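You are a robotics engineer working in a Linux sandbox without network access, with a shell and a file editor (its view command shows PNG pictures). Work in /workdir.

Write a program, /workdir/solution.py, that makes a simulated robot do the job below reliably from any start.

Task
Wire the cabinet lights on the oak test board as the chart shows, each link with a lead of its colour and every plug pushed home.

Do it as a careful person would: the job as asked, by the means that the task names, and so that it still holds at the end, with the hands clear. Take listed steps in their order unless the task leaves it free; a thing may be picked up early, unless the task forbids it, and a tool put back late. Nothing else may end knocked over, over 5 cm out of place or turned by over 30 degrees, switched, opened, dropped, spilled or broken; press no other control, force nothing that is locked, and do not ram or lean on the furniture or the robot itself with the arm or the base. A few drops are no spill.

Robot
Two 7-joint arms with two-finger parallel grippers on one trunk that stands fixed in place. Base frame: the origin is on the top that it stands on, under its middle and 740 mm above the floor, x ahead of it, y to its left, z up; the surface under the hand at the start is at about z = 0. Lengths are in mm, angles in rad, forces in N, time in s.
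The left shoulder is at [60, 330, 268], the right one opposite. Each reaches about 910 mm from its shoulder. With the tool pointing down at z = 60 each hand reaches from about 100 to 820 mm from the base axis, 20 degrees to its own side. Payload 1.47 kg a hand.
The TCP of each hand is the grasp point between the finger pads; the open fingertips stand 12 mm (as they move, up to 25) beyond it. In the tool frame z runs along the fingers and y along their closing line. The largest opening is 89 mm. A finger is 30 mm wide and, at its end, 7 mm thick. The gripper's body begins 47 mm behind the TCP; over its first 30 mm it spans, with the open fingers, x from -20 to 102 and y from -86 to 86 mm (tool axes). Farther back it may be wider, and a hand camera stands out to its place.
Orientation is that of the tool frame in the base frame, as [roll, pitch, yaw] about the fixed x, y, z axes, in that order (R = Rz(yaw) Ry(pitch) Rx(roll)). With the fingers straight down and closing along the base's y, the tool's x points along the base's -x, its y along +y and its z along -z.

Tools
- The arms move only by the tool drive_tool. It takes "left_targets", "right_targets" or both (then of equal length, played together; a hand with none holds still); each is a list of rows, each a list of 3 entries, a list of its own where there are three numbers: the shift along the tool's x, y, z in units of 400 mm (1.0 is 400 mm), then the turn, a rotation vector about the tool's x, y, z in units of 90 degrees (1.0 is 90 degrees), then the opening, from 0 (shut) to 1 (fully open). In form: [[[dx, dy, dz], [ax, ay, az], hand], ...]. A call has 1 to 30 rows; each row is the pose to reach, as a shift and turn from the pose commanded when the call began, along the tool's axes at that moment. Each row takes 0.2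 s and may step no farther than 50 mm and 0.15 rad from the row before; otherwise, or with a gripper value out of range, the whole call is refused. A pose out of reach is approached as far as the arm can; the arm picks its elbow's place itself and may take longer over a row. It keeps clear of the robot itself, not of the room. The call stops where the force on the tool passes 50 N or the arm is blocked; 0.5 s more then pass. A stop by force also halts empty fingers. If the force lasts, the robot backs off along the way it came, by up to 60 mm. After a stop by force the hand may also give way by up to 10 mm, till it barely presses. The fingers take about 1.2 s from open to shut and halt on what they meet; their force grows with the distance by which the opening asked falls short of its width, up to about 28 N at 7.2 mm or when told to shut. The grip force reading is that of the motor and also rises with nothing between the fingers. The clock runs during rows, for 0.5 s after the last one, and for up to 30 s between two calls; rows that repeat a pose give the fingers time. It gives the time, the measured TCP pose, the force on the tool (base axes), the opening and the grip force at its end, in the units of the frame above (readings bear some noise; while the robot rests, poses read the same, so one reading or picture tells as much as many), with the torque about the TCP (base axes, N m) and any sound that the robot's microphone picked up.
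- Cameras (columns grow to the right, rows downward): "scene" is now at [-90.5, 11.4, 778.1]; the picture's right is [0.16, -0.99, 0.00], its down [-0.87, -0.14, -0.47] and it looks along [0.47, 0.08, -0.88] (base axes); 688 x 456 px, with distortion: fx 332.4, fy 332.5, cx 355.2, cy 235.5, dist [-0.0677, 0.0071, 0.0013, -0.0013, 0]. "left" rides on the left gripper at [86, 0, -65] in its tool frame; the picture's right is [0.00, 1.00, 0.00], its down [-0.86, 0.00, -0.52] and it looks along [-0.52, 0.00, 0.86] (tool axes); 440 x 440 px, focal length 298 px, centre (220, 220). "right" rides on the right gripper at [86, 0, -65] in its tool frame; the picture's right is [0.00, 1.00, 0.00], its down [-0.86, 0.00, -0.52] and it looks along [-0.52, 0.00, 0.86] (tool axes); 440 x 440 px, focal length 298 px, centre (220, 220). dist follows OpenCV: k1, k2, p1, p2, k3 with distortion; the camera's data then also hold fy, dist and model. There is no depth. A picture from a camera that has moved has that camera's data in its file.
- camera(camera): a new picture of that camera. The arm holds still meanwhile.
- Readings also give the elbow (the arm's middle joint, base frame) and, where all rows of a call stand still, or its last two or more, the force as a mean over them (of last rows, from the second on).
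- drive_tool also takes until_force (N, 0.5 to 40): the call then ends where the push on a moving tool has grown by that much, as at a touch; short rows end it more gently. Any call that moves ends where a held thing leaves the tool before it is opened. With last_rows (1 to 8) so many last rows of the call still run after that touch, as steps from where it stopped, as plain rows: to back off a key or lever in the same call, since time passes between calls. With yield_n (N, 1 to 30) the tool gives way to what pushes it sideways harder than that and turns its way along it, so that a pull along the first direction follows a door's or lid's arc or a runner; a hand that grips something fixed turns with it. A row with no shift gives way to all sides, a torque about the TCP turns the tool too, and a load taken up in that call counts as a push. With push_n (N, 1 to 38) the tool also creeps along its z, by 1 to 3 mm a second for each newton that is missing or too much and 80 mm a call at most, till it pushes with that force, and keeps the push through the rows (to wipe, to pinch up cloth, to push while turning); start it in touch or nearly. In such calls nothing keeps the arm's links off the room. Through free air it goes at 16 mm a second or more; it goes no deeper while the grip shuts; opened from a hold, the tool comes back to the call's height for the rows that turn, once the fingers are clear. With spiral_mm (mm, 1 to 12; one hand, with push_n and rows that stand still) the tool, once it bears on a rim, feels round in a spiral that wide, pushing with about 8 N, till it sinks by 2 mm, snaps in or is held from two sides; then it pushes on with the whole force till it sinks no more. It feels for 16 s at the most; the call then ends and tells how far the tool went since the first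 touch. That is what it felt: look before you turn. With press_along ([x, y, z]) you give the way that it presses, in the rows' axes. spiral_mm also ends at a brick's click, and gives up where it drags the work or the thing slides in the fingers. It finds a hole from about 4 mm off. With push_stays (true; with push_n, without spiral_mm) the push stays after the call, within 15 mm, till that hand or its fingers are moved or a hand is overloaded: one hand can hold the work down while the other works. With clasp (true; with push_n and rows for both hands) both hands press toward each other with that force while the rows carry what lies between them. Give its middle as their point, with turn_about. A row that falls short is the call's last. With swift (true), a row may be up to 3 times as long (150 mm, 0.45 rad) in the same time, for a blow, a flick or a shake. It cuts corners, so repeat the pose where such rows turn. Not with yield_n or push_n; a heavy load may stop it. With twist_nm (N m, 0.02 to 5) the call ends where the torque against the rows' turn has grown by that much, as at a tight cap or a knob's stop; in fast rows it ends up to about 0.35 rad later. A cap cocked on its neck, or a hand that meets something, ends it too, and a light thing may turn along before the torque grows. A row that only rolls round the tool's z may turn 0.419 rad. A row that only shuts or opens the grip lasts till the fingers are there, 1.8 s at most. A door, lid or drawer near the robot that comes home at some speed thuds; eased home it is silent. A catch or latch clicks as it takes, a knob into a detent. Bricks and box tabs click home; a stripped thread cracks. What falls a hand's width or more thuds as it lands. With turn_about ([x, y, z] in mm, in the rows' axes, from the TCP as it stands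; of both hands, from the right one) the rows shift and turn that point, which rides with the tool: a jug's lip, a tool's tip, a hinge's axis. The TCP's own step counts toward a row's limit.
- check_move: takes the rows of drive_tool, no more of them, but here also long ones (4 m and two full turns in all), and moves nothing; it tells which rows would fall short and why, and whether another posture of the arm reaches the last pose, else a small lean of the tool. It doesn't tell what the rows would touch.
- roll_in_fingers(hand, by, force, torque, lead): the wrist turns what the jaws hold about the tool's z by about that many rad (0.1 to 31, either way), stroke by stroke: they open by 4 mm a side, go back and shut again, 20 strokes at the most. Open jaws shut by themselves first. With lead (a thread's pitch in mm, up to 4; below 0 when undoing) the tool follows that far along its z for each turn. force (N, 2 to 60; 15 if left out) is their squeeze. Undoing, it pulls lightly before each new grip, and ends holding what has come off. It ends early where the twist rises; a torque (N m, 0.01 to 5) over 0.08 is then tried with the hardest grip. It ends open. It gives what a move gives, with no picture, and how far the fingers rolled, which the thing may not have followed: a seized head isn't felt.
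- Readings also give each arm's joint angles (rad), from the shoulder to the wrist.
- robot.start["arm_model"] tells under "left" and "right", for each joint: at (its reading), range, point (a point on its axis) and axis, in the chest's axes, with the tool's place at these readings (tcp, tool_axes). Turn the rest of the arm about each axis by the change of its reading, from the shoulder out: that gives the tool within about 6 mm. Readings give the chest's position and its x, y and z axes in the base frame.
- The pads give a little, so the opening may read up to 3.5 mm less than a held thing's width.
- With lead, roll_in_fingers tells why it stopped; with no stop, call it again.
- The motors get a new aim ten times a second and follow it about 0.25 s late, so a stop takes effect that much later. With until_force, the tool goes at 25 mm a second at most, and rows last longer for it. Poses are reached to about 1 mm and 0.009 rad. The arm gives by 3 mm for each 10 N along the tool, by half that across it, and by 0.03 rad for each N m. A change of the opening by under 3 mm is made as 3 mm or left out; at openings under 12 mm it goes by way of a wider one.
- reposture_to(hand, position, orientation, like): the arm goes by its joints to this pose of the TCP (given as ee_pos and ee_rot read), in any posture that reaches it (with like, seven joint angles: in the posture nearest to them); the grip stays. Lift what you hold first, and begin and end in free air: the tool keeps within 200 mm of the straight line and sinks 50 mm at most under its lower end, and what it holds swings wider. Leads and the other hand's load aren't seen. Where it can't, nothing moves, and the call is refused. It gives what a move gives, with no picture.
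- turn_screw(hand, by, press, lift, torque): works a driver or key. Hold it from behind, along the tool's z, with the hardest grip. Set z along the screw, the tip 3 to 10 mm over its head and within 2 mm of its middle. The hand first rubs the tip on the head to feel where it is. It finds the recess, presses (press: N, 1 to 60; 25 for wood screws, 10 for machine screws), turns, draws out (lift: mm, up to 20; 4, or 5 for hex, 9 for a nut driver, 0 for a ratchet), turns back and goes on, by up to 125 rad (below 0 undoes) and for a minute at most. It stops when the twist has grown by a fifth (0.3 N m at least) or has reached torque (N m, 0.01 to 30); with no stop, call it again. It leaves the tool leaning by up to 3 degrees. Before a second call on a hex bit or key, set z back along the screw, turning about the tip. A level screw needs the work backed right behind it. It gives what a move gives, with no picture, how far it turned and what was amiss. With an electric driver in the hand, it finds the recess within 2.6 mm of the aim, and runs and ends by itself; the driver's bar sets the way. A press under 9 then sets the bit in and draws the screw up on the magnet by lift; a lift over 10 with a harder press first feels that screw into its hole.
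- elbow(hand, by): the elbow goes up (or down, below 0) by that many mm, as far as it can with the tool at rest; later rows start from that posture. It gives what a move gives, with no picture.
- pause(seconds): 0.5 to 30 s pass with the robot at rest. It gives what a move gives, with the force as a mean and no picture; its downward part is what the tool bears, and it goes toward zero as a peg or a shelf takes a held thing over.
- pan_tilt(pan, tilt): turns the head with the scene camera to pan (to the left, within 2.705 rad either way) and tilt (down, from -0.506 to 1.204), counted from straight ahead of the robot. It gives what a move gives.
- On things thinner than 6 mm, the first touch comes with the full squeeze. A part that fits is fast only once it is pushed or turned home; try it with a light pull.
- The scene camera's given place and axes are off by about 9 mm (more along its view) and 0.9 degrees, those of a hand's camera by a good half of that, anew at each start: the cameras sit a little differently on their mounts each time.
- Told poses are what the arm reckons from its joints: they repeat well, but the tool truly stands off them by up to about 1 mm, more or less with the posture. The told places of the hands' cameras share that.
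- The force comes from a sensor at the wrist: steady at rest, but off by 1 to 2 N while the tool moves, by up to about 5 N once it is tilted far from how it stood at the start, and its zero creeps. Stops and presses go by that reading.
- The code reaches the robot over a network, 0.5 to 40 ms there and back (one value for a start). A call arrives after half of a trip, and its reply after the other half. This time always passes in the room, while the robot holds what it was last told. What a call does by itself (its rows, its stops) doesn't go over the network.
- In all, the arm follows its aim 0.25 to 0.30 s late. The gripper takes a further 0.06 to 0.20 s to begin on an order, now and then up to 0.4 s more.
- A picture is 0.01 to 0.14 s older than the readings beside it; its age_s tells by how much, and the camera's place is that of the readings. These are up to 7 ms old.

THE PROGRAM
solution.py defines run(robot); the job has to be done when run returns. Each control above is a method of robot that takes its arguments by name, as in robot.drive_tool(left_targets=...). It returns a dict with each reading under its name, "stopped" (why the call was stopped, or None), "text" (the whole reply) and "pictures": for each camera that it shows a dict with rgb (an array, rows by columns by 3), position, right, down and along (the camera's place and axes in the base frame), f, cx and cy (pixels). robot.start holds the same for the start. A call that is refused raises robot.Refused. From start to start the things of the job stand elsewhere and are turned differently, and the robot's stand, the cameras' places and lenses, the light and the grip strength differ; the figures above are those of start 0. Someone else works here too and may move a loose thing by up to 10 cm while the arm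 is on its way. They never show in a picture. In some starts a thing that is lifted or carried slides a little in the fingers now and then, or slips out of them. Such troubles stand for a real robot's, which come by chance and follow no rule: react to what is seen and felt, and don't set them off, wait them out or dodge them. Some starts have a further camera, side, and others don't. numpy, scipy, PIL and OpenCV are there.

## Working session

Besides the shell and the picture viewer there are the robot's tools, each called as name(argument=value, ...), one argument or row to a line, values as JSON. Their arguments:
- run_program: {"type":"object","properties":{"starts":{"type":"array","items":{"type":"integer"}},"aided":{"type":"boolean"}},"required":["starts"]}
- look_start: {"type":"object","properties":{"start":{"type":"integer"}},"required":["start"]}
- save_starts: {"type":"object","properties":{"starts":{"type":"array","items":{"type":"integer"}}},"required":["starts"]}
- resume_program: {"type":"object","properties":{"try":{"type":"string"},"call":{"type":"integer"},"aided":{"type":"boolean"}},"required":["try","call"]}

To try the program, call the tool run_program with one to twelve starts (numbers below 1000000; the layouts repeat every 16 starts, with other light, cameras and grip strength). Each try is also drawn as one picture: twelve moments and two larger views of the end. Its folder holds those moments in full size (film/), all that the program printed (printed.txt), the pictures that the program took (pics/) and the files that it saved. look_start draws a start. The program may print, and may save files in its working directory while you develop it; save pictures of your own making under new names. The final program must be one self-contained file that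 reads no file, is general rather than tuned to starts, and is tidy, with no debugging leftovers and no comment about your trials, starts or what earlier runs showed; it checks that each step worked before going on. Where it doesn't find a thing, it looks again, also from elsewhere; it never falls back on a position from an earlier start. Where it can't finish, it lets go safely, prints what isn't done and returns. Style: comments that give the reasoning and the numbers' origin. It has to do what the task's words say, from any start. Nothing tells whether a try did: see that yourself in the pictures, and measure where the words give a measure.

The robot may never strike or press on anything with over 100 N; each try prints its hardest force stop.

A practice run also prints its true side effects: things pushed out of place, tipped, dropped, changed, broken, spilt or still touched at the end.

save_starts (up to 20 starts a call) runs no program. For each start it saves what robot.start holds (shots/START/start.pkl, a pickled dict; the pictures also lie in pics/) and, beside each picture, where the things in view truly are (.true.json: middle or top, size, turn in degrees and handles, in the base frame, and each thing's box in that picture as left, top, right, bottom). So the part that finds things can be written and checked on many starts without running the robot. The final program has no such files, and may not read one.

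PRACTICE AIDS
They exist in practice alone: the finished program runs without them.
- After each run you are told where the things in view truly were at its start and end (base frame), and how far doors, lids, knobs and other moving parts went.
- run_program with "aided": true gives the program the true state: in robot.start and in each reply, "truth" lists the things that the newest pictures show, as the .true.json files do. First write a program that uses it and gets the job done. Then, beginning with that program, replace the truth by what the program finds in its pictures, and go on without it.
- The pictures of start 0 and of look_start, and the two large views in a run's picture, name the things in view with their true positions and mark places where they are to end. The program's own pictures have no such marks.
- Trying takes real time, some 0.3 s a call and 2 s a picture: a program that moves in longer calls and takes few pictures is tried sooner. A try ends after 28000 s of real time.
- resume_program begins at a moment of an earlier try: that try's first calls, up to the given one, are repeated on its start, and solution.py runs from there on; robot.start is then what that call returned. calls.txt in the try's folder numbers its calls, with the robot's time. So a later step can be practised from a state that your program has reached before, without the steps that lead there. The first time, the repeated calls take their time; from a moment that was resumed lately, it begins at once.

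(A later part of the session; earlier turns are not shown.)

```bash
cd /workdir; cat src/p3_leads.py
```

```text
# ---------------------------------------------------------------------------
# Finding plugs and cords
# ---------------------------------------------------------------------------

def paint(view, board):
    """Give a view its tints: how much of each lead's colour every pixel holds.

    Each pixel is set against the bare wood around it, which takes out the
    light and the camera's cast. Against wood, red plastic keeps its red but
    loses 0.65 of its green, and yellow has 0.6 less blue than green. Black
    keeps a fifth of the light, or in its gleams at least loses the wood's
    warmth; shadows keep more than half of both.
    """
    height, width = view.free.shape
    f, cx, cy = view.lens
    rows, columns = np.mgrid[:height, :width] + 0.5
    rays = np.stack([(columns - cx) / f, (rows - cy) / f, np.ones_like(rows)], -1) @ view.axes.T
    rays[..., 2] = np.minimum(rays[..., 2], -0.05)
    on_table = (view.free > 0) & ~board.covers(view.at_level(view.place + rays, 0.0), 3.0)
    if on_table.sum() < 500:
        on_table = view.free > 0
    wood = np.where(on_table[..., None], view.rgb, np.median(view.rgb[on_table], 0))
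    wood = cv2.resize(wood, None, fx=0.25, fy=0.25, interpolation=cv2.INTER_AREA).astype(np.uint8)
    window = int(80.0 * f / view.place[2] / 4) | 1       # 80 mm: six plugs wide
    wood = cv2.resize(cv2.medianBlur(wood, window), (width, height)).astype(np.float32)
    rgb = cv2.GaussianBlur(view.rgb, (0, 0), 0.6)
    r, g, b = np.moveaxis(rgb / (wood + 1), 2, 0)
    warmth = (rgb[..., 0] - rgb[..., 2]) / np.maximum(wood[..., 0] - wood[..., 2], 25)
    red, yellow = (r - g - 0.05) / 0.55, (g - b - 0.05) / 0.45
    light, coloured = np.maximum(r, g), 2 * np.maximum(red, 0) + 2 * np.maximum(yellow, 0)
    black = np.maximum((0.6 - light) / 0.34, np.minimum((0.47 - warmth) / 0.26, (0.9 - r) / 0.2))
    # Blur pales a thin black cord, but it still takes half the light off its sides; stains take a quarter.
    thin = (0.75 - light / cv2.morphologyEx(np.clip(light, 0.01, 1), cv2.MORPH_CLOSE, np.ones((9, 9)))) / 0.35

    def tints(gain, dark):
        return {name: np.clip(tint, 0, 1) * view.free
                for name, tint in zip(COLOURS, (gain * yellow, gain * red, np.minimum(dark, 1) - coloured))}

    view.plug_tints, view.tints = tints(1.0, black), tints(1.4, np.maximum(black, thin))
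    view.board = board
    return view


def patch(along, across):
    """Points in a plug's own frame, mirrored about its axis."""
    return np.array([(s, side * t) for s in along for t in across for side in (1, -1)], float)


# Where a plug seen from above shows its colour and where it doesn't, with weights.
PLUG_PATTERN = (
    (patch(np.arange(-12, 13, 3), (1.5, 4.0, 5.5)), 1.0),     # body
    (patch(np.arange(-31, -15, 3), (0.7,)), 0.35),            # sleeve and cord
    (patch(np.arange(-12, 13, 3), (8.5, 10.5)), -0.5),        # beside the body
    (patch(np.arange(-28, -17, 3), (5.5, 7.0)), -0.2),        # beside the sleeve
    (patch((16.5, 18.5, 21), (4.0, 6.0)), -0.3),              # beside the pin
    (patch(np.arange(23, 39, 3), (0.7,)), -0.35),             # the pin's tip and beyond
)
PATTERN_POINTS = np.vstack([points for points, _ in PLUG_PATTERN])
PATTERN_WEIGHTS = np.concatenate([np.full(len(p), w / len(p)) for p, w in PLUG_PATTERN])
PATTERN_BODY = len(PLUG_PATTERN[0][0])


class Plug:
    """A plug lying on the table: its colour, middle and the yaw of its pin."""

    def __init__(self, colour, xy, yaw, score=0.0):
        self.colour, self.xy, self.yaw, self.score = colour, np.asarray(xy, float), wrap(yaw), score

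    def point(self, along, across=0.0):
        ahead, left = heading(self.yaw)
        return self.xy + np.multiply.outer(along, ahead) + np.multiply.outer(across, left)


def plug_scores(view, colour, poses):
    """How well a plug at each (x, y, yaw) suits the picture: 1.35 at best."""
    c, s = np.cos(poses[:, 2:]), np.sin(poses[:, 2:])
    along, across = PATTERN_POINTS.T
    xy = np.stack([poses[:, :1] + c * along - s * across, poses[:, 1:2] + s * along + c * across], -1)
    tint = sample(view.plug_tints[colour], view.project(at_height(xy, BODY_RADIUS))) * ~view.board.covers(xy, 5.0)
    # A gap in the body tells more against a plug than a cord beside it does.
    gap = 1 - tint[:, :PATTERN_BODY].mean(1)
    return tint @ PATTERN_WEIGHTS - gap


def fit_plug(view, colour, xy, yaws):
    """The plug that suits the picture best within some 8 mm of a place."""
    steps = np.arange(-6.0, 6.1, 3)
    poses = np.array(list(itertools.product(xy[0] + steps, xy[1] + steps, yaws)))
    for shift, turn in ((1.5, 0.08), (0.7, 0.04), (0.3, 0.015), (0, 0)):
        scores = plug_scores(view, colour, poses)
        best = poses[scores.argmax()]
        poses = best + np.array(list(itertools.product((-2, -1, 0, 1, 2), repeat=3))) * [shift, shift, turn]
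    return Plug(colour, best[:2], best[2], scores.max())


def right_way_round(view, plug):
    """A crowded plug looks much the same from both ends, but only one has a cord behind it."""
    turned = fit_plug(view, plug.colour, plug.xy, plug.yaw + np.pi + np.linspace(-0.3, 0.3, 3))
    return max((plug, turned), key=lambda p: p.score - Trace([view], p, BODY_RADIUS, 60.0).steps[-1][:, 3].min() / 12)


def find_plugs(view, board, colour, plugged):
    """All loose plugs of a colour that a picture shows whole, given the sockets that are filled."""
    x, y = np.meshgrid(np.arange(60.0, 640, 1.5), np.arange(-640.0, 640, 1.5), indexing="ij")
    grid = np.stack([x, y], -1)
    tint = sample(view.plug_tints[colour], view.project(at_height(grid, BODY_RADIUS)))
    # Only a plug's body fills a disc 10 mm wide; a cord fills half of it.
    disc = cv2.getStructuringElement(cv2.MORPH_ELLIPSE, (7, 7)).astype(np.float32)
    filled = cv2.GaussianBlur(cv2.filter2D(tint, -1, disc / disc.sum()), (0, 0), 2.5)
    peaks = (filled > 0.55) & (filled == maximum_filter(filled, 7)) & ~board.covers(grid, 4.0)
    yaws = np.arange(-np.pi, np.pi, np.pi / 12)
    plugs = [fit_plug(view, colour, xy, yaws) for xy in grid[peaks]]
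    # Two plugs that touch make a single peak.
    beside = [plug.point(0.0, side * 2.3 * BODY_RADIUS) for plug in plugs for side in (1, -1)]
    plugs += [fit_plug(view, colour, xy, yaws) for xy in beside
              if filled.flat[np.abs(grid - xy).sum(-1).argmin()] > 0.55 and not board.covers(xy, 4.0)]
    plugs = [right_way_round(view, plug) if 0.3 < plug.score < 1.0 else plug for plug in plugs]
    outline = np.array([-30.0, -14, -14, 14, 14, 26]), np.array([0.0, 9, -9, 9, -9, 0])

    def in_socket(plug):
        """Seen from over the board, a plug that is in seems to lie on the table before it."""
        u, v = board.uv(view.at_level(at_height(plug.xy, BODY_RADIUS), SOCKET_Z))
        return u > -2 * BODY_HALF and any(SOCKET_COLOUR[name] == colour and abs(v - SOCKET_V[name]) < 9
                                          for name in plugged)

    return [plug for plug in plugs if plug.score > 0.3 and not in_socket(plug)
            and sample(view.free, view.project(at_height(plug.point(*outline), BODY_RADIUS))).min() > 0.9]


def outline_shift(view, plug, cord, near, shifts):
    """Of some shifts, the one that lays a lead's outline on its edges in a close picture.

    Only the stretch within 22 mm of a place counts. Edges in hue are used,
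    because a lead's shadow is as dark as black plastic but as warm as wood.
    Gives no shift where no edges are seen, as behind a module.
    """
    r, g, b = np.moveaxis(cv2.GaussianBlur(view.rgb, (0, 0), 0.7), 2, 0) + 8
    shade = np.log({"yellow": b / g, "red": g / r, "black": np.maximum(r - b, 0) + 0.15 * r + 5}[plug.colour])
    along = np.arange(BODY_HALF - 2, -SLEEVE_END, -2)
    spine = np.vstack([plug.point(along), gaussian_filter1d(cord, 1.0, axis=0, mode="nearest")[2:]])
    radius, height = np.full((2, len(spine)), CORD_RADIUS)
    radius[:len(along)] = np.where(along > -BODY_HALF, BODY_RADIUS, 3.0)
    height[:len(along)] = BODY_RADIUS
    left = np.gradient(spine, axis=0)[:, ::-1] * [1, -1]
    left /= np.maximum(np.linalg.norm(left, axis=1, keepdims=True), 0.1)
    # Both sides, then the body's front and its back, where slanting views add a millimetre.
    ends = np.repeat([BODY_HALF + 1, -BODY_HALF - 1], 6)
    edge = np.vstack([at_height(spine + side * radius[:, None] * left, height) for side in (1, -1)]
                     + [at_height(plug.point(ends, np.tile([-5.5, -4.7, -4, 4, 4.7, 5.5], 2)), BODY_RADIUS)])
    outward = at_height(np.vstack([left, -left, np.outer(np.sign(ends), heading(plug.yaw)[0])]), 0.0)
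    chosen = np.linalg.norm(edge[:, :2] - near, axis=1) < 22.0
    inside, outside = (view.project(edge[chosen] + way * outward[chosen] + at_height(shifts, 0.0)[:, None])
                       for way in (-0.9, 0.9))
    contrast = (np.clip(sample(shade, outside) - sample(shade, inside), -1, 1)
                * (sample(view.free, inside) > 0.99) * (sample(view.free, outside) > 0.99)).mean(1)
    best = np.argmax(contrast - 0.001 * (shifts ** 2).sum(1))
    return shifts[best] * (contrast[best] > 0.3)      # a lead in plain view has 0.5 to 1


def distinct(plugs):
    """The best of each group of sightings that overlap, best first."""
    kept = []
    for plug in sorted(plugs, key=lambda p: -p.score):
        spine = plug.point(np.array([-10.0, 0, 10]))
        if all(np.linalg.norm(spine[:, None] - other.point(np.array([-10.0, 0, 10])), axis=2).min() > 8
               for other in kept):
            kept.append(plug)
    return kept


def tints_at(views, points):
    """Every colour's tint at some points, each from the nearest view that shows it.

    The last entry is 1 where no view does.
    """
    found = np.zeros((len(COLOURS),) + points.shape[:-1])
    nearest = np.full(points.shape[:-1], np.inf)
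    for view in views:
        uv = view.project(points)
        distance = np.linalg.norm(points - view.place, axis=-1)
        better = (sample(view.free, uv) > 0.99) & (distance < nearest)
        nearest[better] = distance[better]
        found[:, better] = [sample(view.tints[colour], uv[better]) for colour in COLOURS]
    return dict(zip(COLOURS + ("unseen",), [*found, np.isinf(nearest) * 1.0]))


def socket_filled(views, board, name):
    """Whether a plug's body stands out of a socket; None if that isn't in view.

    Any view may show a solid patch of 18 by 10 mm there. From high up, a
    camera's last 0.02 rad of error are 8 mm.
    """
    u, v = np.meshgrid(np.arange(-32.0, 4, 2), np.arange(-12.0, 12.1, 2))
    tints = [tints_at([view], at_height(board.point(u, SOCKET_V[name] + v), SOCKET_Z)) for view in views]
    solid = [uniform_filter(tint[SOCKET_COLOUR[name]], (5, 9), mode="constant").max()
             for tint in tints if tint["unseen"].mean() < 0.1]
    return bool(max(solid) > 0.8) if solid else None


class Trace:
    """The likeliest ways that a cord takes from a plug, to beyond its middle.

    A beam search: every step costs for the colour it lacks and for its bend,
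    so that a way keeps straight on where cords cross.
    """
    STEP, BEAM = 4.0, 250
    TURNS = np.array([-0.45, -0.3, -0.18, -0.08, 0, 0.08, 0.18, 0.3, 0.45])

    def __init__(self, views, plug, z, length=CORD_LENGTH / 2 + 40):
        ways = np.array([[*plug.point(-SLEEVE_END, t), plug.yaw + np.pi + a, 0.0, 0]
                         for t in (-3, -1.5, 0, 1.5, 3) for a in (-0.1, 0, 0.1)])
        self.steps = [ways]                  # rows of x, y, heading, cost, parent
        for step in range(1, int(length / self.STEP)):
            parent = np.repeat(np.arange(len(ways)), len(self.TURNS))
            turn = np.tile(self.TURNS, len(ways))
            way = ways[parent, 2] + turn
            xy = ways[parent, :2] + self.STEP * heading(way)[0].T
            tints = tints_at(views, at_height(xy, sag(z, step * self.STEP)))
            hidden = np.max([t for name, t in tints.items() if name != plug.colour], 0)
            seen = np.maximum(np.minimum(tints[plug.colour] * 1.9, 1), 0.7 * hidden)
            seen *= ~views[0].board.covers(xy, 3.0)
            cost = ways[parent, 3] + 1 - seen + 6 * turn ** 2
            order = np.argsort(cost + 6 * (1 - seen))     # ways that are on a cord now stay in the running
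            cells = np.round(np.c_[xy / 2.0, wrap(way) / 0.2]) @ [1e6, 1e3, 1]
            keep = order[np.sort(np.unique(cells[order], return_index=True)[1])[:self.BEAM]]
            ways = np.c_[xy, way, cost, parent][keep]
            self.steps.append(ways)

    def path(self, step, index):
        points = []
        for ways in self.steps[step::-1]:
            points.append(ways[index, :2])
            index = int(ways[index, 4])
        return np.array(points[::-1])

    def join(self, other):
        """The cost and the course of the best cord from this plug to another."""
        half = int(CORD_LENGTH / 2 / self.STEP)
        mine, best = self.steps[half], (np.inf,)
        for step in range(half - 8, len(other.steps)):
            theirs = other.steps[step]
            gap = np.linalg.norm(mine[:, None, :2] - theirs[:, :2], axis=2)
            kink = wrap(mine[:, None, 2] - theirs[:, 2] - np.pi)
            cost = (mine[:, None, 3] + theirs[:, 3] + gap / 2 + 6 * kink ** 2
                    + ((step - half) * self.STEP / 15) ** 2)
            best = min(best, (cost.min(), step, *np.unravel_index(cost.argmin(), cost.shape)))
        cost, step, i, j = best
        return cost, np.vstack([self.path(half, i), other.path(step, j)[::-1]])


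def sag(z, run):
    """A cord's height so far behind a plug at height z: it is down within 90 mm."""
    return CORD_RADIUS + (z - CORD_RADIUS) * (1 + np.cos(np.pi * np.minimum(run / 90.0, 1))) / 2


def cord_profile(views, end):
    """A lead from one plug's front to the other's, as (x, y, z) every 4 mm.

    The cord's height is where near views from several sides agree on it, kept
    smooth along the cord by dynamic programming. It is good to about 1 mm.
    """
    course = gaussian_filter1d(end.cord, 1.5, axis=0, mode="nearest")
    run = np.gradient(course, axis=0)
    normal = run[:, ::-1] * [1, -1] / np.maximum(np.linalg.norm(run, axis=1, keepdims=True), 0.1)
    offsets, heights = np.arange(-6.0, 6.1, 0.5), np.arange(-3.0, 16.1, 0.5)
    places = course[:, None] + offsets[:, None] * normal[:, None]
    points = at_height(np.repeat(places[:, :, None], len(heights), 2), heights)
    votes = np.zeros(points.shape[:-1])
    for view in views:
        uv = view.project(points)
        ridge = cv2.GaussianBlur(view.plug_tints[end.colour], (0, 0), 0.6 * CORD_RADIUS * view.lens[0] / view.place[2])
        votes += sample(ridge, uv) * (sample(view.free, uv).min((1, 2), keepdims=True) > 0.99) / len(views)
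    best, trail = votes[0], []
    for vote in votes[1:]:
        aside = best - 0.06 * np.subtract.outer(offsets, offsets)[:, :, None] ** 2
        upward = aside.max(1)[:, None] - 0.09 * np.subtract.outer(heights, heights) ** 2
        trail.append((aside.argmax(1), upward.argmax(2)))
        best = upward.max(2) + vote
    i, j = np.unravel_index(best.argmax(), best.shape)
    cord = [points[-1, i, j]]
    for k in range(len(trail) - 1, -1, -1):
        j = trail[k][1][i, j]
        i = trail[k][0][i, j]
        cord.append(points[k, i, j])
    first, last = (at_height(e.plug.point(np.arange(BODY_HALF, -SLEEVE_END, -Trace.STEP)), BODY_RADIUS)
                   for e in (end, end.other))
    return np.vstack([first, cord[::-1], last[::-1]])


def side_of(points, course):
    """Each point's distance from a course, positive on its left, and the nearest place on it."""
    offset = np.asarray(points)[..., None, :] - course
    nearest = np.linalg.norm(offset, axis=-1).argmin(-1)
    run, offset = np.gradient(course, axis=0)[nearest], points - course[nearest]
    left = run[..., 0] * offset[..., 1] - run[..., 1] * offset[..., 0]
    return np.sign(left) * distance_to_course(points, course), nearest


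def crossings(a, b):
    """Where two leads' profiles cross: the index on each, and whether a is on top.

    Where they touch, pictures show one cord, so the heights are compared just
    before and after. If a leaves on the side that it came from, but the two
    have changed places in height, they are twisted round each other.
    """
    side = side_of(a[:, :2], b[:, :2])[0]
    touching = np.flatnonzero(np.abs(side) < 2 * CORD_RADIUS + 1.5)
    found = []
    for zone in np.split(touching, np.flatnonzero(np.diff(touching) > 2) + 1):
        if len(zone) == 0 or zone[0] == 0 or zone[-1] == len(a) - 1:
            continue
        i = zone[0] - 1, zone[-1] + 1
        distance = distance_to_course(b[:, :2], a[i[0]:i[1] + 1, :2])
        j = np.flatnonzero(distance <= max(distance.min(), 2 * CORD_RADIUS + 1.5))
        j = max(j[0] - 1, 0), min(j[-1] + 1, len(b) - 1)
        a_z, b_z = ([lead[max(k[0] - 3, 0):k[0] + 2, 2].mean(), lead[k[1] - 1:k[1] + 4, 2].mean()]
                    for lead, k in ((a, i), (b, j)))
        if (a[i[1]] - a[i[0]]) @ (b[j[1]] - b[j[0]]) < 0:
            j, b_z = j[::-1], b_z[::-1]
        higher = np.subtract(a_z, b_z)
        if side[i[0]] * side[i[1]] < 0:
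            found.append((np.mean(i), np.mean(j), higher.sum() > 0))
        elif higher.min() < -1.0 and higher.max() > 1.0:
            found += zip(i, j, higher > 0)
    return found
```

```bash
cd /workdir; cat src/p4_plan.py
```

```text
# ---------------------------------------------------------------------------
# Which plug is which, and which goes in next
# ---------------------------------------------------------------------------

NO_CORD = 35.0        # a traced cord costs 4 to 15; beyond this none was seen at all


class End:
    """One end of a lead: where its plug was last seen, and its socket once it is in."""

    def __init__(self, plug):
        self.colour, self.plug = plug.colour, plug
        self.other = self.socket = None
        self.cord = None          # its course, from this end on
        self.snapped = False      # it was heard to go home
        self.setbacks = self.pulls = 0
        self.parked = False
        self.pinned = False       # the fingers have found something lying over its plug

    def join(self, other, cord):
        self.other, self.cord, other.other, other.cord = other, cord, self, cord[::-1]

    def leg(self):
        """Its course from the pin's tip to where the lead's bend begins."""
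        return np.vstack([self.plug.point(np.arange(28.0, -SLEEVE_END, -Trace.STEP)),
                          self.cord[:len(self.cord) * 2 // 5]])


def pairings(items):
    """All ways to split some items into pairs."""
    if not items:
        yield []
    for k in range(1, len(items)):
        for rest in pairings([*items[1:k], *items[k + 1:]]):
            yield [(items[0], items[k])] + rest


def cords_between(views, plugs, heights):
    """For each two plugs, the cost and the course of a cord between them."""
    traces = [Trace(views, plug, z) for plug, z in zip(plugs, heights)]
    cords = {}
    for a, b in itertools.combinations(range(len(plugs)), 2):
        cost, course = traces[a].join(traces[b])
        cost = min(cost, NO_CORD)
        cords[a, b], cords[b, a] = (cost, course), (cost, course[::-1])
    return cords


def unlike_abreast(a, b):
    """How far two plugs are from lying side by side, pointing the same way."""
    along, across = heading(a.yaw + wrap(b.yaw - a.yaw) / 2) @ (b.xy - a.xy)
    return 3 * np.log1p(np.array([along / 3, (abs(across) - 60) / 3, wrap(b.yaw - a.yaw) / 0.04]) ** 2).sum()


def pair_up(views, plugs, count):
    """Join so many of the plugs of one colour into leads, and give their ends.

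    Where two cords meet at a shallow angle, a picture can't tell whether they
    cross or only touch. It then counts that a lead laid out folded in two has
    its plugs abreast, as far apart as its bend is wide: some 60 mm.
    """
    cords = cords_between(views, plugs, [BODY_RADIUS] * len(plugs))

    def cost(a, b):
        return cords[a, b][0] + unlike_abreast(plugs[a], plugs[b]) - 60 * (plugs[a].score + plugs[b].score)

    pairs = min((pairs for chosen in itertools.combinations(range(len(plugs)), count)
                 for pairs in pairings(chosen)), key=lambda pairs: sum(cost(*pair) for pair in pairs))
    ends = []
    for a, b in pairs:
        ends += End(plugs[a]), End(plugs[b])
        ends[-2].join(ends[-1], cords[a, b][1])
    return ends


def follow(views, ends, found):
    """Tell which of the plugs found is which loose end, all of one colour.

    A plug that lies as it lay is the same plug. Of those that have moved, the
    nearer is the likelier, and the cords have their say. An end that suits
    none of them is taken to be hidden where it was.
    """
    loose = [end for end in ends if end.socket is None]
    plugged = [end for end in ends if end.socket]
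    cords = cords_between(views, found + [end.plug for end in plugged],
                          [BODY_RADIUS] * len(found) + [SOCKET_Z] * len(plugged))
    hidden = range(-max(1, len(loose) - len(found)), 0)

    def unlikely(end, plug):
        moved = np.linalg.norm(plug.xy - end.plug.xy) + 20 * abs(wrap(plug.yaw - end.plug.yaw))
        return 6 * np.log1p((moved / 8) ** 2) - 60 * plug.score

    single = {(end, k): unlikely(end, plug) for end in loose for k, plug in enumerate(found)}
    fixed = {end: len(found) + k for k, end in enumerate(plugged)}

    def cost(index):
        return (sum(single.get((end, index[end]), -3.0) for end in loose)
                + sum(cords.get((index[end], index[end.other]), [NO_CORD])[0] for end in ends) / 2)

    index = min(({**fixed, **dict(zip(loose, choice))}
                 for choice in itertools.permutations([*range(len(found)), *hidden], len(loose))), key=cost)
    for end in loose:
        end.plug = found[index[end]] if index[end] >= 0 else Plug(end.colour, end.plug.xy, end.plug.yaw)
    for end in ends:
        end.cord = cords.get((index[end], index[end.other]), [NO_CORD, end.cord])[1]


def retrace(views, ends):
    """How the cords join some plugged ends of one colour, if plainly otherwise than was thought.

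    Gives (end, end, course) for each lead then, else nothing.
    """
    cords = cords_between(views, [end.plug for end in ends], [SOCKET_Z] * len(ends))
    thought = sum(cords[k, ends.index(end.other)][0] for k, end in enumerate(ends)) / 2
    cost, pairs = min((sum(cords[pair][0] for pair in pairs), pairs) for pairs in pairings(range(len(ends))))
    return [(ends[a], ends[b], cords[a, b][1]) for a, b in pairs if cost < thought - NO_CORD / 2]


def leads_of(ends):
    """One end of each lead."""
    return [end for end in ends if ends.index(end) < ends.index(end.other)]


def best_wiring(board, ends):
    """A socket for each end as the chart asks: the one it is in, else the nearest sideways.

    A long way drags a cord through the other leads. Counting the squares keeps
    the leads, and the two legs of each, in their order from left to right.
    """
    def cost(plan):
        return (sum(end.socket not in (None, socket) for end, socket in plan),
                sum((board.uv(end.plug.xy)[1] - SOCKET_V[socket]) ** 2 for end, socket in plan))

    wiring = {}
    for colour in COLOURS:
        mine = [end for lead in leads_of(ends) if lead.colour == colour for end in (lead, lead.other)]
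        wiring.update(min((list(zip(mine, sum(turned, ())))
                           for links in itertools.permutations((a, b) for a, c, b in CHART if c == colour)
                           for turned in itertools.product(*((link, link[::-1]) for link in links))), key=cost))
    return wiring


def harm(board, ends, end, wiring):
    """How badly plugging an end in now would bury, sweep or pen each other loose plug, 0 to 1.

    Its cord will run straight out of the socket, and from there to its bend. A
    plug is penned if its own cord passes under that and it has to go back over.
    """
    leg = np.vstack([end.plug.xy, end.cord[:len(end.cord) * 2 // 5]])
    lay = np.vstack([board.point(np.array([0.0, -85.0]), SOCKET_V[wiring[end]]), leg[-1]])
    swept = np.vstack([lay, leg[::-1]]).astype(np.float32)
    harms = {}
    for other in ends:
        if other is not end and other.socket is None:
            xy = other.plug.point(GRIP_AT)
            buried = np.clip((40 - distance_to_course(xy, lay)) / 20, 0, 1)
            passed = cv2.pointPolygonTest(swept, tuple(xy.tolist()), True) > 2 * BODY_RADIUS
            sides = side_of(np.array([xy, board.socket(wiring[other])]), lay)[0]
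            penned = sides.prod() < 0 and distance_to_course(other.leg(), lay).min() < Trace.STEP
            harms[other] = max(buried, 0.7 * passed, 0.5 * penned)
    return harms


def folded(board, end, socket):
    """Where a loose end lies out of the way: beside its plugged partner, as the cord's bend wants it.

    45 mm to the side leaves room for the fingers between any two sockets.
    """
    v = SOCKET_V[end.other.socket]
    return Plug(end.colour, board.point(-48.0, v + 45.0 * np.sign(SOCKET_V[socket] - v)), board.yaw)


def next_move(board, ends, wiring, hindered):
    """The end to take next, and a place to park it if it isn't to go in yet.

    The move that harms the other loose plugs least comes first: waiting only
    lessens the harm of the rest. Some links cross, so two ends can each be in
    the other's way; the one whose partner is in already then steps aside.
    """
    harms = {end: harm(board, ends, end, wiring) for end in ends if end.socket is None}

    def trouble(end):
        return hindered[end] + 0.3 * end.setbacks

    def way(end):
        return abs(board.uv(end.plug.xy)[1] - SOCKET_V[wiring[end]])

    moves = [(sum(harms[end].values()) + trouble(end) + way(end) / 1000, end, None) for end in harms]
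    for end in harms:
        spot = end.other.socket and not end.parked and folded(board, end, wiring[end])
        if spot and np.linalg.norm(spot.xy - end.plug.xy) > 20:
            in_way = [other for other in harms if harms[other].get(end, 0) > 0.3]
            moves += [(sum(harms[other].values()) - harms[other][end] + way(other) / 1000 + trouble(end) + 0.3,
                       end, spot) for other in in_way]
    return min(moves, key=lambda move: move[0])[1:]


def lies_over(ends, end):
    """The plugged end whose cord passes nearest to a loose plug, if within the fingers' room."""
    distance = {other: distance_to_course(end.plug.point(GRIP_AT), other.cord[:len(other.cord) // 2])
                for other in ends if other.socket}
    return min((other for other in distance if distance[other] < ELBOW_ROOM), key=distance.get, default=None)


# ---------------------------------------------------------------------------
# Untangling
# ---------------------------------------------------------------------------

ELBOW_ROOM = 28.0     # between two legs: a finger at its opening takes 18.5 mm, the next plug 6.5


def gap(a, b, side=0):
    """How far leg a lies to the left of leg b, along the plug that lies farther back.

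    Given a side (1 for left, -1 for right): how far it keeps to that side at least.
    """
    (right, on_b), (left, on_a) = side_of(a[4:13], b), side_of(b[4:13], a)
    gaps = -right if on_b.mean() >= on_a.mean() else left
    return (side * gaps).min() if side else gaps.mean()


def touching(a, b):
    return distance_to_course(np.vstack([a.leg(), a.cord, a.other.leg()]), b.cord).min() < 2 * CORD_RADIUS + 2


def unweave(a, b, found, wiring):
    """For two leads with these crossings, an end and the ends that it is to be lifted over.

    Leads that lie now over, now under each other are hooked; drawn apart, they
    would twist their loose plugs together. So the crossing nearest the plugs is
    undone, by its upper leg, till one lead lies wholly on top. That one is then
    lifted to its own side of the other. Gives None when nothing is left to do,
    as when one link lies within the other and the plugs are in that order.
    """
    order = {(p, q): np.sign(SOCKET_V[wiring[p]] - SOCKET_V[wiring[q]]) for p in (a, a.other) for q in (b, b.other)}
    nested = sum(order.values()) == 0 and all(side * gap(p.leg(), q.leg()) > 0 for (p, q), side in order.items())
    if len(found) <= 2 * nested:
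        return None
    if len({on_top for _, _, on_top in found}) > 1:
        firsts = {a: min(found), a.other: max(found),
                  b: min(found, key=lambda c: c[1]), b.other: max(found, key=lambda c: c[1])}
        pairs = [(p, q) for p, q in order if firsts[p] is firsts[q]]
        if not pairs:
            return None
        p, q = min(pairs, key=lambda pair: abs(gap(pair[0].leg(), pair[1].leg())))
        return (p, [q]) if firsts[p][2] else (q, [p])
    upper, lower = ((a, a.other), (b, b.other)) if found[0][2] else ((b, b.other), (a, a.other))
    side = np.sign(sum(SOCKET_V[wiring[p]] - SOCKET_V[wiring[q]] for p, q in zip(upper, lower)))
    for end in sorted(upper, key=lambda end: -side * gap(end.leg(), end.other.leg())):
        astray = [other for other in lower if side * gap(end.leg(), other.leg()) < 0]
        if astray:
            return end, astray
    return None


def swing(board, ends, end, sides, room=ELBOW_ROOM):
    """Where to lay an end so that its leg is on given sides of some legs, and stays so to the rest.

    sides holds (leg, 1 for its left or -1). The leg swings about the lead's
    bend. If a neighbour leaves no room, that one is to give way first; so this
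    gives the end to move, and its spot.
    """
    own = end.leg()
    others = [other for other in ends if other is not end and other.socket is None
              and not any(np.array_equal(other.leg(), leg) for leg, _ in sides)]
    kept = [(other.leg(), np.sign(gap(own, other.leg()))) for other in others]
    length, yaw = np.linalg.norm(end.plug.xy - own[-1]), np.arctan2(*(end.plug.xy - own[-1])[::-1])
    options = []
    for turn, stretch in itertools.product(np.arange(-0.9, 0.91, 0.03), (0.0, -20.0, 20.0)):
        spot = Plug(end.colour, own[-1] + (length + stretch) * heading(yaw + turn)[0], yaw + turn)
        if not board.covers(spot.xy, 36.0):
            leg = spot.point(np.arange(28.0, -length - stretch, -Trace.STEP))
            asked, lacking = (np.array([max(wanted - gap(leg, *other), 0) for other in group])
                              for group, wanted in ((sides, room), (kept, ELBOW_ROOM)))
            cost = 10 * asked @ asked + lacking @ lacking + 20 * abs(turn) + abs(stretch) / 2
            options.append((cost + 300 * cramped(spot.xy), spot, leg, lacking))
    _, spot, leg, lacking = min(options, key=lambda option: option[0])
    if lacking.max() > 4.0 + room - ELBOW_ROOM:
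        k = lacking.argmax()
        rest = [other for other in ends if other is not end]
        return swing(board, rest, others[k], [(leg, -kept[k][1])], ELBOW_ROOM + 8)
    return end, spot


# ---------------------------------------------------------------------------
# Room for the fingers
# ---------------------------------------------------------------------------

FINGER_HALF = 16.0                # half a finger's width
FINGER_REACH = 25.0               # the tips stand so far beyond the TCP when nearly shut
# A finger's thickness at some heights over its tip, from its outline in a picture.
FINGER_HEIGHTS, FINGER_THICKNESS = (0, 18, 20, 40, 47, 58), (7, 7, 11, 11, 16, 25)
# Gripped so far behind its middle, a plug goes home with the fingers 6 mm off the module.
GRIP_AT = -8.0
BODY_OPENING, CORD_OPENING = 23.0, 16.0
WRIST_TURN = 2.1                  # the last joint's 3.05, less the arm's own yaw of up to 0.9
SHOULDERS = np.array([[60.0, 330.0], [60.0, -330.0]])
HANGING = 60.0                    # so much of a plugged cord is too high for a fingertip to pass over


def cramped(xy, room=240.0):
    """By how much a place is too near a shoulder: the folded arm would swing its elbow out sideways."""
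    return max(room - np.linalg.norm(SHOULDERS - xy[:2], axis=1).min(), 0.0)


class Grip:
    """A place for the fingers on a lead: the TCP, the yaw and the opening to come with."""

    def __init__(self, xy, yaw, opening, along):
        self.xy, self.yaw, self.opening = np.asarray(xy, float), wrap(yaw), opening
        self.along = along            # how far ahead of the plug's middle
        # The wrist can't turn all the way round, so it may take the lead the other way about.
        self.backwards = abs(self.yaw) > WRIST_TURN
        self.hand_yaw = wrap(self.yaw + np.pi * self.backwards)

    def points(self, along, across):
        ahead, left = heading(self.yaw)
        return self.xy + np.multiply.outer(along, ahead) + np.multiply.outer(across, left)

    def count_within(self, points, half):
        """How many points lie along the fingers, up to half a width off the middle."""
        along, across = heading(self.yaw) @ (points - self.xy).T
        return int(((np.abs(along) < FINGER_HALF + CORD_RADIUS) & (np.abs(across) < half)).sum())


def body_grip(plug, along=GRIP_AT, askew=0.0):
    """Fingers that come askew open wider, and turn the plug their way as they shut."""
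    return Grip(plug.point(along), plug.yaw + askew, BODY_OPENING + 2 * BODY_HALF * abs(np.sin(askew)), along)


def cord_grips(plug, cord):
    """Grips on the sleeve and on the cord up to its middle."""
    course = np.vstack([plug.point(np.arange(-4.0, -SLEEVE_END, -Trace.STEP)), cord[:len(cord) // 2]])
    grips = []
    for k in range(7, len(course) - 3):
        dx, dy = course[k - 3] - course[k + 3]
        grips.append(Grip(course[k - 3:k + 4].mean(0), np.arctan2(dy, dx), CORD_OPENING, -4.0 - k * Trace.STEP))
    return grips


def blocked(board, ends, grip):
    """Whether the fingers would meet the board, a module, or a plug that is in or its hanging cord."""
    def outline(z):
        half = grip.opening / 2 + np.interp(z, FINGER_HEIGHTS, FINGER_THICKNESS)
        along, across = np.meshgrid(np.linspace(-FINGER_HALF, FINGER_HALF, 7), np.linspace(-half, half, 13))
        return grip.points(along.ravel(), across.ravel())

    if board.covers(outline(BOARD_TOP), 2.0).any() or board.covers(outline(MODULE_TOP), 2.0 - BOARD_LIP).any():
        return True
    u, v = board.uv(outline(SOCKET_Z + BODY_RADIUS))
    for end in ends:
        if end.socket:
            if ((u > -BODY_HALF - SLEEVE_END) & (np.abs(v - SOCKET_V[end.socket]) < BODY_RADIUS + 2.5)).any():
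                return True
            # A cord that only grazes a finger's back is brushed aside.
            if grip.count_within(end.cord[:int(HANGING / Trace.STEP)], grip.opening / 2 + FINGER_THICKNESS[0]):
                return True
    return False


def clutter(views, board, ends, end, grip, margin=1.0):
    """Roughly how many mm² of other leads lie where the fingers come down, or between them."""
    half = grip.opening / 2 + FINGER_THICKNESS[0] + margin
    along, across = np.meshgrid(np.arange(-FINGER_HALF - margin, FINGER_HALF + margin, 1.5),
                                np.arange(-half, half, 1.5))
    xy = grip.points(along.ravel(), across.ravel())
    xy = xy[~board.covers(xy, 8.0)]                       # the board's shadow is no cord
    own = np.minimum(distance_to_course(xy, end.plug.point(np.array([-BODY_HALF, 22.0]))) - BODY_RADIUS,
                     distance_to_course(xy, end.cord[:len(end.cord) // 2]) - CORD_RADIUS) < 4.0
    tints = tints_at(views, at_height(xy[~own], CORD_RADIUS))
    seen = 1.5 ** 2 * (np.max([tints[colour] for colour in COLOURS], 0) > 0.55).sum()
    # The traces also tell of cords that run along the lead itself.
    others = [o for o in ends if o is not end]
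    cords = np.vstack([o.cord[:len(o.cord) // 2] for o in others])
    plugs = np.vstack([o.plug.point(np.arange(-SLEEVE_END, BODY_HALF + 10, Trace.STEP)) for o in others])
    traced = Trace.STEP * (2 * CORD_RADIUS * grip.count_within(cords, half + CORD_RADIUS)
                           + 2 * BODY_RADIUS * grip.count_within(plugs, half + BODY_RADIUS - 2))
    return max(seen, traced)


def lies_by_plug(ends, end, grip):
    """Whether a finger would come down on the body of another loose plug."""
    return any(grip.count_within(o.plug.point(np.arange(-BODY_HALF, BODY_HALF + 1, 4)),
                                 grip.opening / 2 + FINGER_THICKNESS[0] + BODY_RADIUS - 1)
               for o in ends if o is not end and o.socket is None)
```

```bash
cd /workdir; cat src/p5_arms.py; cat src/dev.py
```

```text
# ---------------------------------------------------------------------------
# The arms
# ---------------------------------------------------------------------------

PUSH_HOME = 25.0      # a plug's catch takes 12 to 17 N


class Setback(Exception):
    """A step didn't come off; the table has to be looked at again."""


class Arms:
    """The robot, with its latest readings and the sounds heard."""

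    def __init__(self, robot):
        self.robot, self.readings = robot, robot.start
        self.snaps = self.pops = 0
        self.hands = Hand(self, "left"), Hand(self, "right")

    def call(self, control, **arguments):
        """Use a control, and listen: a plug snaps as it goes home and pops as it comes out."""
        try:
            reply = getattr(self.robot, control)(**arguments)
        except self.robot.Refused as refusal:
            raise Setback(f"{control} was refused: {refusal}")
        for line in reply["text"].splitlines():
            if line.startswith("heard"):
                self.snaps += line.count("snap")
                self.pops += line.count("pop")
        return reply

    def drive(self, courses, **options):
        """Play each hand's list of poses together. Gives why it stopped, or None."""
        count = max(len(poses) for poses in courses.values())
        for first in range(0, count, 30):
            rows = {hand.name + "_targets": hand.rows([poses[min(k, len(poses) - 1)]
                                                       for k in range(first, min(first + 30, count))])
                    for hand, poses in courses.items()}
            self.readings = self.call("drive_tool", **rows, **options)
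            if self.readings["stopped"]:
                return self.readings["stopped"]
        return None

    def travel(self, routes, step=45.0, leeway=1.0, **options):
        """Take the hands through free air, each along its (place, axes) waypoints."""
        for _ in range(2):
            stopped = self.drive({hand: hand.course(route, step) for hand, route in routes.items()}, **options)
            routes = {hand: route[-1:] for hand, route in routes.items() if not hand.is_at(*route[-1])}
            if stopped or not routes:
                break
        if not all(hand.is_at(*route[-1], 1.0 if stopped else leeway) for hand, route in routes.items()):
            raise Setback(f"a hand didn't arrive ({stopped or 'out of reach'})")

    def set_fingers(self, hands, opening):
        for hand in hands:
            hand.asked = opening
        self.drive({hand: [(hand.place, hand.axes)] for hand in hands})


class Hand:
    """One arm with its gripper and its camera."""
    WIDEST = 89.0

    def __init__(self, arms, name):
        self.arms, self.name = arms, name
        self.side = 1 if name == "left" else -1
        self.asked = self.WIDEST  # the opening that the next rows ask for
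        self.mount = None         # how its camera really sits
        self.board = None         # the board as this arm and camera reckon it

    def reading(self, name):
        return np.array(self.arms.readings[f"{self.name}_{name}"], float)

    @property
    def place(self):
        return self.reading("ee_pos")

    @property
    def axes(self):
        return Rotation.from_euler("xyz", self.reading("ee_rot")).as_matrix()

    @property
    def opening(self):
        return float(self.reading("opening"))

    @property
    def joints(self):
        return self.reading("joint angles")

    def is_at(self, place, axes, leeway=1.0):
        """Whether it is within three times the arm's own accuracy of a pose, times a leeway."""
        return (np.linalg.norm(self.place - place) < 3.0 * leeway
                and Rotation.from_matrix(self.axes.T @ axes).magnitude() < 0.03 * leeway)

    def course(self, route, step):
        """Poses at most a step and 0.13 rad apart, from here through the waypoints."""
        poses = [(self.place, self.axes)]
        for place, axes in route:
            start, before = poses[-1]
            turn = Rotation.from_matrix(before.T @ axes).as_rotvec()
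            count = int(max(np.linalg.norm(place - start) / step, np.linalg.norm(turn) / 0.13)) + 1
            poses += [(start + (place - start) * share, before @ Rotation.from_rotvec(turn * share).as_matrix())
                      for share in np.arange(1, count + 1) / count]
        return poses[1:]

    def rows(self, poses):
        here, axes = self.place, self.axes
        return [[(axes.T @ (place - here) / 400).tolist(),
                 (Rotation.from_matrix(axes.T @ turned).as_rotvec() / (np.pi / 2)).tolist(),
                 self.asked / self.WIDEST] for place, turned in poses]

    def travel(self, *route, step=45.0):
        self.arms.travel({self: list(route)}, step)

    def draw(self, *route):
        """Travel with a lead in the fingers. If it goes taut, go back till it is slack and give up."""
        way = [(self.place, self.axes), *self.course(route, 20.0)]
        try:
            self.arms.travel({self: list(route)}, 20.0, until_force=7.0)
        except Setback:
            reached = np.argmin([np.linalg.norm(place - self.place) for place, _ in way])
            self.feel_to(*way[max(reached - 2, 0)], 20.0, 7.0)
            raise Setback("the lead couldn't be taken there")

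    def rise(self, z):
        """Lift the open fingers. A taut cord can cling to one: they then go down again, the way it pulls."""
        low = self.place[2]
        for _ in range(4):
            if not self.feel_to(at_height(self.place[:2], z), self.axes, 20.0, 5.0):
                return
            pull = self.reading("force")[:2]
            aside = self.place[:2] + 20 * pull / max(np.linalg.norm(pull), 1.0)
            self.feel_to(at_height(aside, low), self.axes, 20.0, 4.0)
        raise Setback("a cord hangs on the fingers")

    def reaches(self, *route):
        """Whether the arm can follow these waypoints from here."""
        return "short" not in self.arms.call("check_move", **{self.name + "_targets": self.rows(route)})["text"]

    def take_posture(self, place, axes, joints):
        """Go to a pose by the joints, in the posture nearest to some angles."""
        self.arms.readings = self.arms.call(
            "reposture_to", hand=self.name, position=list(map(float, place)),
            orientation=Rotation.from_matrix(axes).as_euler("xyz").tolist(), like=list(joints))

    def set_fingers(self, opening):
        self.arms.set_fingers([self], opening)

    def feel(self, poses, force):
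        """Go through poses till something is touched. Gives whether it was."""
        return self.arms.drive({self: poses}, until_force=force) is not None

    def feel_to(self, place, axes, step, force):
        """After a push the arm's aim is some mm off its place, so getting there may take two goes."""
        return any(self.feel(self.course([(place, axes)], step), force)
                   for go in range(2) if go == 0 or not self.is_at(place, axes))

    def ease_in(self, unloaded):
        """Push a pin to the camera's side in short steps. Gives whether it slid on, as in its hole.

        The arm sags as it pushes, and that jams the pin. So each step gives way
        to the force across, by the arm's own 0.3 mm for each N.
        """
        start, axes, ahead, snaps = self.place, self.axes, self.axes[:, 0], self.arms.snaps
        for _ in range(25):
            force = self.reading("force") - unloaded
            push, slid = -force @ ahead, (self.place - start) @ ahead > 2.0 or self.arms.snaps > snaps
            if self.arms.snaps > snaps or push > (PUSH_HOME if slid else 7.0):
                break
            self.arms.drive({self: [(self.place + 1.5 * ahead + 0.3 * (force + push * ahead), axes)]})
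        self.arms.drive({self: [(self.place + 0.4 * force, self.axes)]})
        return slid

    def find_hole(self):
        """Feel round with the pin, which points to the camera's side, and push it in."""
        self.arms.drive({self: [(self.place, self.axes)] * 10}, push_n=PUSH_HOME, press_along=[1, 0, 0], spiral_mm=5.0)

    def push_straight(self):
        """Push to the camera's side, giving way to all other sides."""
        self.arms.drive({self: [(self.place, self.axes)] * 15}, push_n=PUSH_HOME - 3, press_along=[1, 0, 0], yield_n=1.0)

    def picture(self):
        picture = self.arms.call("camera", camera=self.name)["pictures"][self.name]
        axes = np.stack([picture["right"], picture["down"], picture["along"]], 1)
        return View(picture["rgb"], np.array(picture["position"], float), axes,
                    (picture["f"], picture["cx"], picture["cy"]))

    def calibrate(self, shots):
        """Fit the camera's mount to (picture, opening) pairs, the last taken here."""
        told = shots[-1][0]
        error, agreeing = fit_mount([(view.rgb, opening) for view, opening in shots], told.lens)
        place, axes = mount_pose(error)
        self.mount = error, told.axes.T @ (self.place + self.axes @ place - told.place), MOUNT_AXES.T @ axes
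        return agreeing

    def look(self):
        """A picture with the camera's true pose, and the fingers masked."""
        view = self.picture()
        error, shift, turn = self.mount
        view.place, view.axes = view.place + view.axes @ shift, view.axes @ turn
        view.free = finger_mask(self.opening, error, view.lens, view.free.shape)
        return view


# ======================= development harness (not in the final) =======================
import pickle, time, builtins, traceback
_LOG = open('dev.txt', 'w')
_V = []
_S = {'truth': None, 'job': None, 't0': time.time()}
def dlog(*a):
    j = _S['job']
    _LOG.write('[%5.0f] ' % (j.arms.readings['t'] if j else 0) + ' '.join(str(x) for x in a) + '\n'); _LOG.flush()
def _r(x, n=1): return np.round(np.asarray(x, float), n).tolist()
class _Spy:
    def __init__(s, robot): s._r = robot; s.n = 0
    def __getattr__(s, k): return getattr(s._r, k)
    def camera(s, **kw):
        r = s._r.camera(**kw); s.n += 1; _S['truth'] = r.get('truth'); return r
    def reposture_to(s, **kw):
        r = s._r.reposture_to(**kw); s.n += 1
        dlog('REPOSTURE', kw['hand'], _r(r[kw['hand'] + '_joint angles']), r['stopped'])
        return r
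    def check_move(s, **kw):
        r = s._r.check_move(**kw); s.n += 1
        if 'every row' not in r['text']: dlog('  check', r['text'][:300])
        return r
    def drive_tool(s, **kw):
        r = s._r.drive_tool(**kw); s.n += 1
        hs = [h for h in ('left', 'right') if h + '_targets' in kw]
        extra = [l[:200] for l in r['text'].split('\n') if l and not l.startswith(('left', 'right', 'chest', 'head', 't:', 'stopped'))]
        opts = {k: v for k, v in kw.items() if 'targets' not in k}
        dlog('  #%d' % s.n, len(kw[hs[0] + '_targets']), opts or '', *['%s %s F%s op%.1f' % (h[0], _r(r[h + '_ee_pos']), _r(r[h + '_force']), r[h + '_opening']) for h in hs], 'el', [int(r[h + '_elbow'][1]) for h in hs], (r['stopped'] or '').split('; the commanded')[0].replace('the force on the tool changed by as much as was asked', 'touch'), extra or '')
        return r
def _wrap(cls, name, before=None, after=None):
    f = getattr(cls, name) if cls else globals()[name]
    def g(*a, **k):
        if before: before(*a, **k)
        r = f(*a, **k)
        if after: after(r, *a, **k)
        return r
    if cls: setattr(cls, name, g)
    else: globals()[name] = g
def _keep(view, hand):
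    _V.append(dict(rgb=view.rgb.astype(np.uint8), place=view.place, axes=view.axes, lens=view.lens, free=view.free > 0, truth=_S['truth'],
                   hand=hand.name, tcp=hand.place, R=hand.axes, opening=hand.opening, t=hand.arms.readings['t'], call=hand.arms.robot.n))
    dlog('  view', len(_V) - 1, hand.name, _r(hand.joints))
_wrap(Hand, 'look', after=_keep)
_STATES = []
def _nm(j, e): return '%s%d' % (e.colour[0], j.ends.index(e))
def _survey(r, j):
    _STATES.append(dict(t=j.arms.readings['t'], views=list(range(len(_V) - len(j.views), len(_V))), board=(j.board.origin, j.board.yaw),
                        ends=[dict(colour=e.colour, xy=e.plug.xy.copy(), yaw=e.plug.yaw, score=e.plug.score, socket=e.socket, other=j.ends.index(e.other), cord=e.cord) for e in j.ends]))
    dlog('SURVEY', len(_STATES) - 1, ' '.join('%s(%d,%d,%d|%.2f)' % (_nm(j, e), *e.plug.xy, np.degrees(e.plug.yaw), e.plug.score) for e in j.ends if not e.socket))
_wrap(Job, 'survey', after=_survey)
_wrap(None, 'crossings', after=lambda r, a, b: dlog('CROSSINGS', _r(a[0], 0), _r(b[0], 0), len(a), len(b), [(int(i), int(j), bool(t)) for i, j, t in r]))
_wrap(None, 'unweave', after=lambda r, *a: dlog('UNWEAVE', r and (_nm(_S['job'], r[0]), [_nm(_S['job'], o) for o in r[1]])))
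_wrap(Job, 'move_plug', before=lambda j, e, s, p: dlog('MOVE', _nm(j, e), '->', 'PARK' if p else s, 'call', j.arms.robot.n))
_wrap(Job, 'look_closely', after=lambda r, j, h, e, *a: dlog('CLOSE', _r(e.plug.xy), _r(np.degrees(e.plug.yaw)), '%.2f' % e.plug.score, 'hindrance', min(999, j.hindrance([r] + j.views, e, body_grip(e.plug)))))
_wrap(None, 'outline_shift', after=lambda r, *a: dlog('  shift', _r(r)))
_wrap(Job, 'unplug', before=lambda j, e: dlog('UNPLUG', e.socket))
_wrap(Job, 'come_down', after=lambda r, j, h, e, g: dlog('DOWN', h.name, _r(g.xy), _r(np.degrees(g.yaw)), 'along', g.along, 'open %.0f' % g.opening, 'height %.1f' % r))
_wrap(Job, 'take_plug', after=lambda r, j, h, *a: dlog('TOOK over %.1f opening %.1f' % (r, h.opening)))
_wrap(Job, 'lay_down', after=lambda r, j, h, e, *a: dlog('LAID', _r(e.plug.xy)))
_wrap(Hand, 'reaches', after=lambda r, h, *a: r or dlog('UNREACHABLE', h.name, _r(a[-1][0]), _r(np.degrees(np.arctan2(-a[-1][1][1, 0], -a[-1][1][0, 0])))))
_wrap(Job, 'pull_clear', before=lambda j, *a, **k: dlog('PULL CLEAR'))
_wrap(Job, 'sight_sockets', after=lambda r, j, b, u: dlog('BOARD', r, _r(b.origin), [(_r(h.board.origin), _r(np.degrees(h.board.yaw), 2)) for h in j.hands if h.board]))
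_wrap(Job, 'plug_in', after=lambda r, j, h, e, s, g: dlog('PLUGGED', s, h.name))
_wrap(Job, 'press', before=lambda j, h, s: _S.update(sn=j.arms.snaps), after=lambda r, j, h, s: dlog('PRESSED', s.socket, h.name, 'u %.1f opening %.1f' % (h.board.uv(h.place)[0], h.opening), 'SNAP' * (j.arms.snaps - _S['sn'])))
_wrap(Job, 'best_pull', after=lambda r, *a: dlog('PULL', _r(r)))
_wrap(Hand, 'calibrate', after=lambda r, h, s: dlog('CAL', h.name, _r(r, 2), _r(h.mount[0], 3)))
def _held(tag):
    def f(*a, **k):
        j = _S['job']; h = [x for x in a if isinstance(x, Hand)][0]
        if h.opening < 8: return
        h.look()
        for t in _S['truth'] or []:
            if 'plug' in t['name'] and np.linalg.norm(t['centre'] - h.place) < 34:
                d = h.axes.T @ (t['centre'] - h.place)
                dlog('HELD', tag, t['name'], 'fwd %.1f side %.1f down %.1f' % (-d[0], d[1], d[2]), 'yaw', t['yaw'] + 90, 'tilt', t['tilt'])
    return f
if DEV_HELD:
    _wrap(Job, 'carry', before=_held('grasp'), after=_held('carried'))
def print(*a, **k):
    dlog('PRINT', *a); _S['prints'] = _S.get('prints', 0) + 1
    if _S['prints'] < 5 or 'Setback' not in a[0]: builtins.print(*a, **k)
_init = Job.__init__
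def _init2(j, robot): _init(j, robot); _S['job'] = j
Job.__init__ = _init2
_run = run
def run(robot):
    try: _run(_Spy(robot))
    except Exception: dlog(traceback.format_exc()); builtins.print(traceback.format_exc()[-600:])
    j = _S['job']
    builtins.print('plugged', len(j.plugged), 'surveys', len(_STATES), 't %.0f real %.0f' % (j.arms.readings['t'], time.time() - _S['t0']))
    pickle.dump(dict(views=_V, states=_STATES), open('dev.pkl', 'wb'))
_step = Job.step
def _step2(j):
    try: return _step(j)
    except Setback: raise
    except Exception: dlog(traceback.format_exc()); builtins.print('NUMERIC', traceback.format_exc()[-400:]); raise
Job.step = _step2
```

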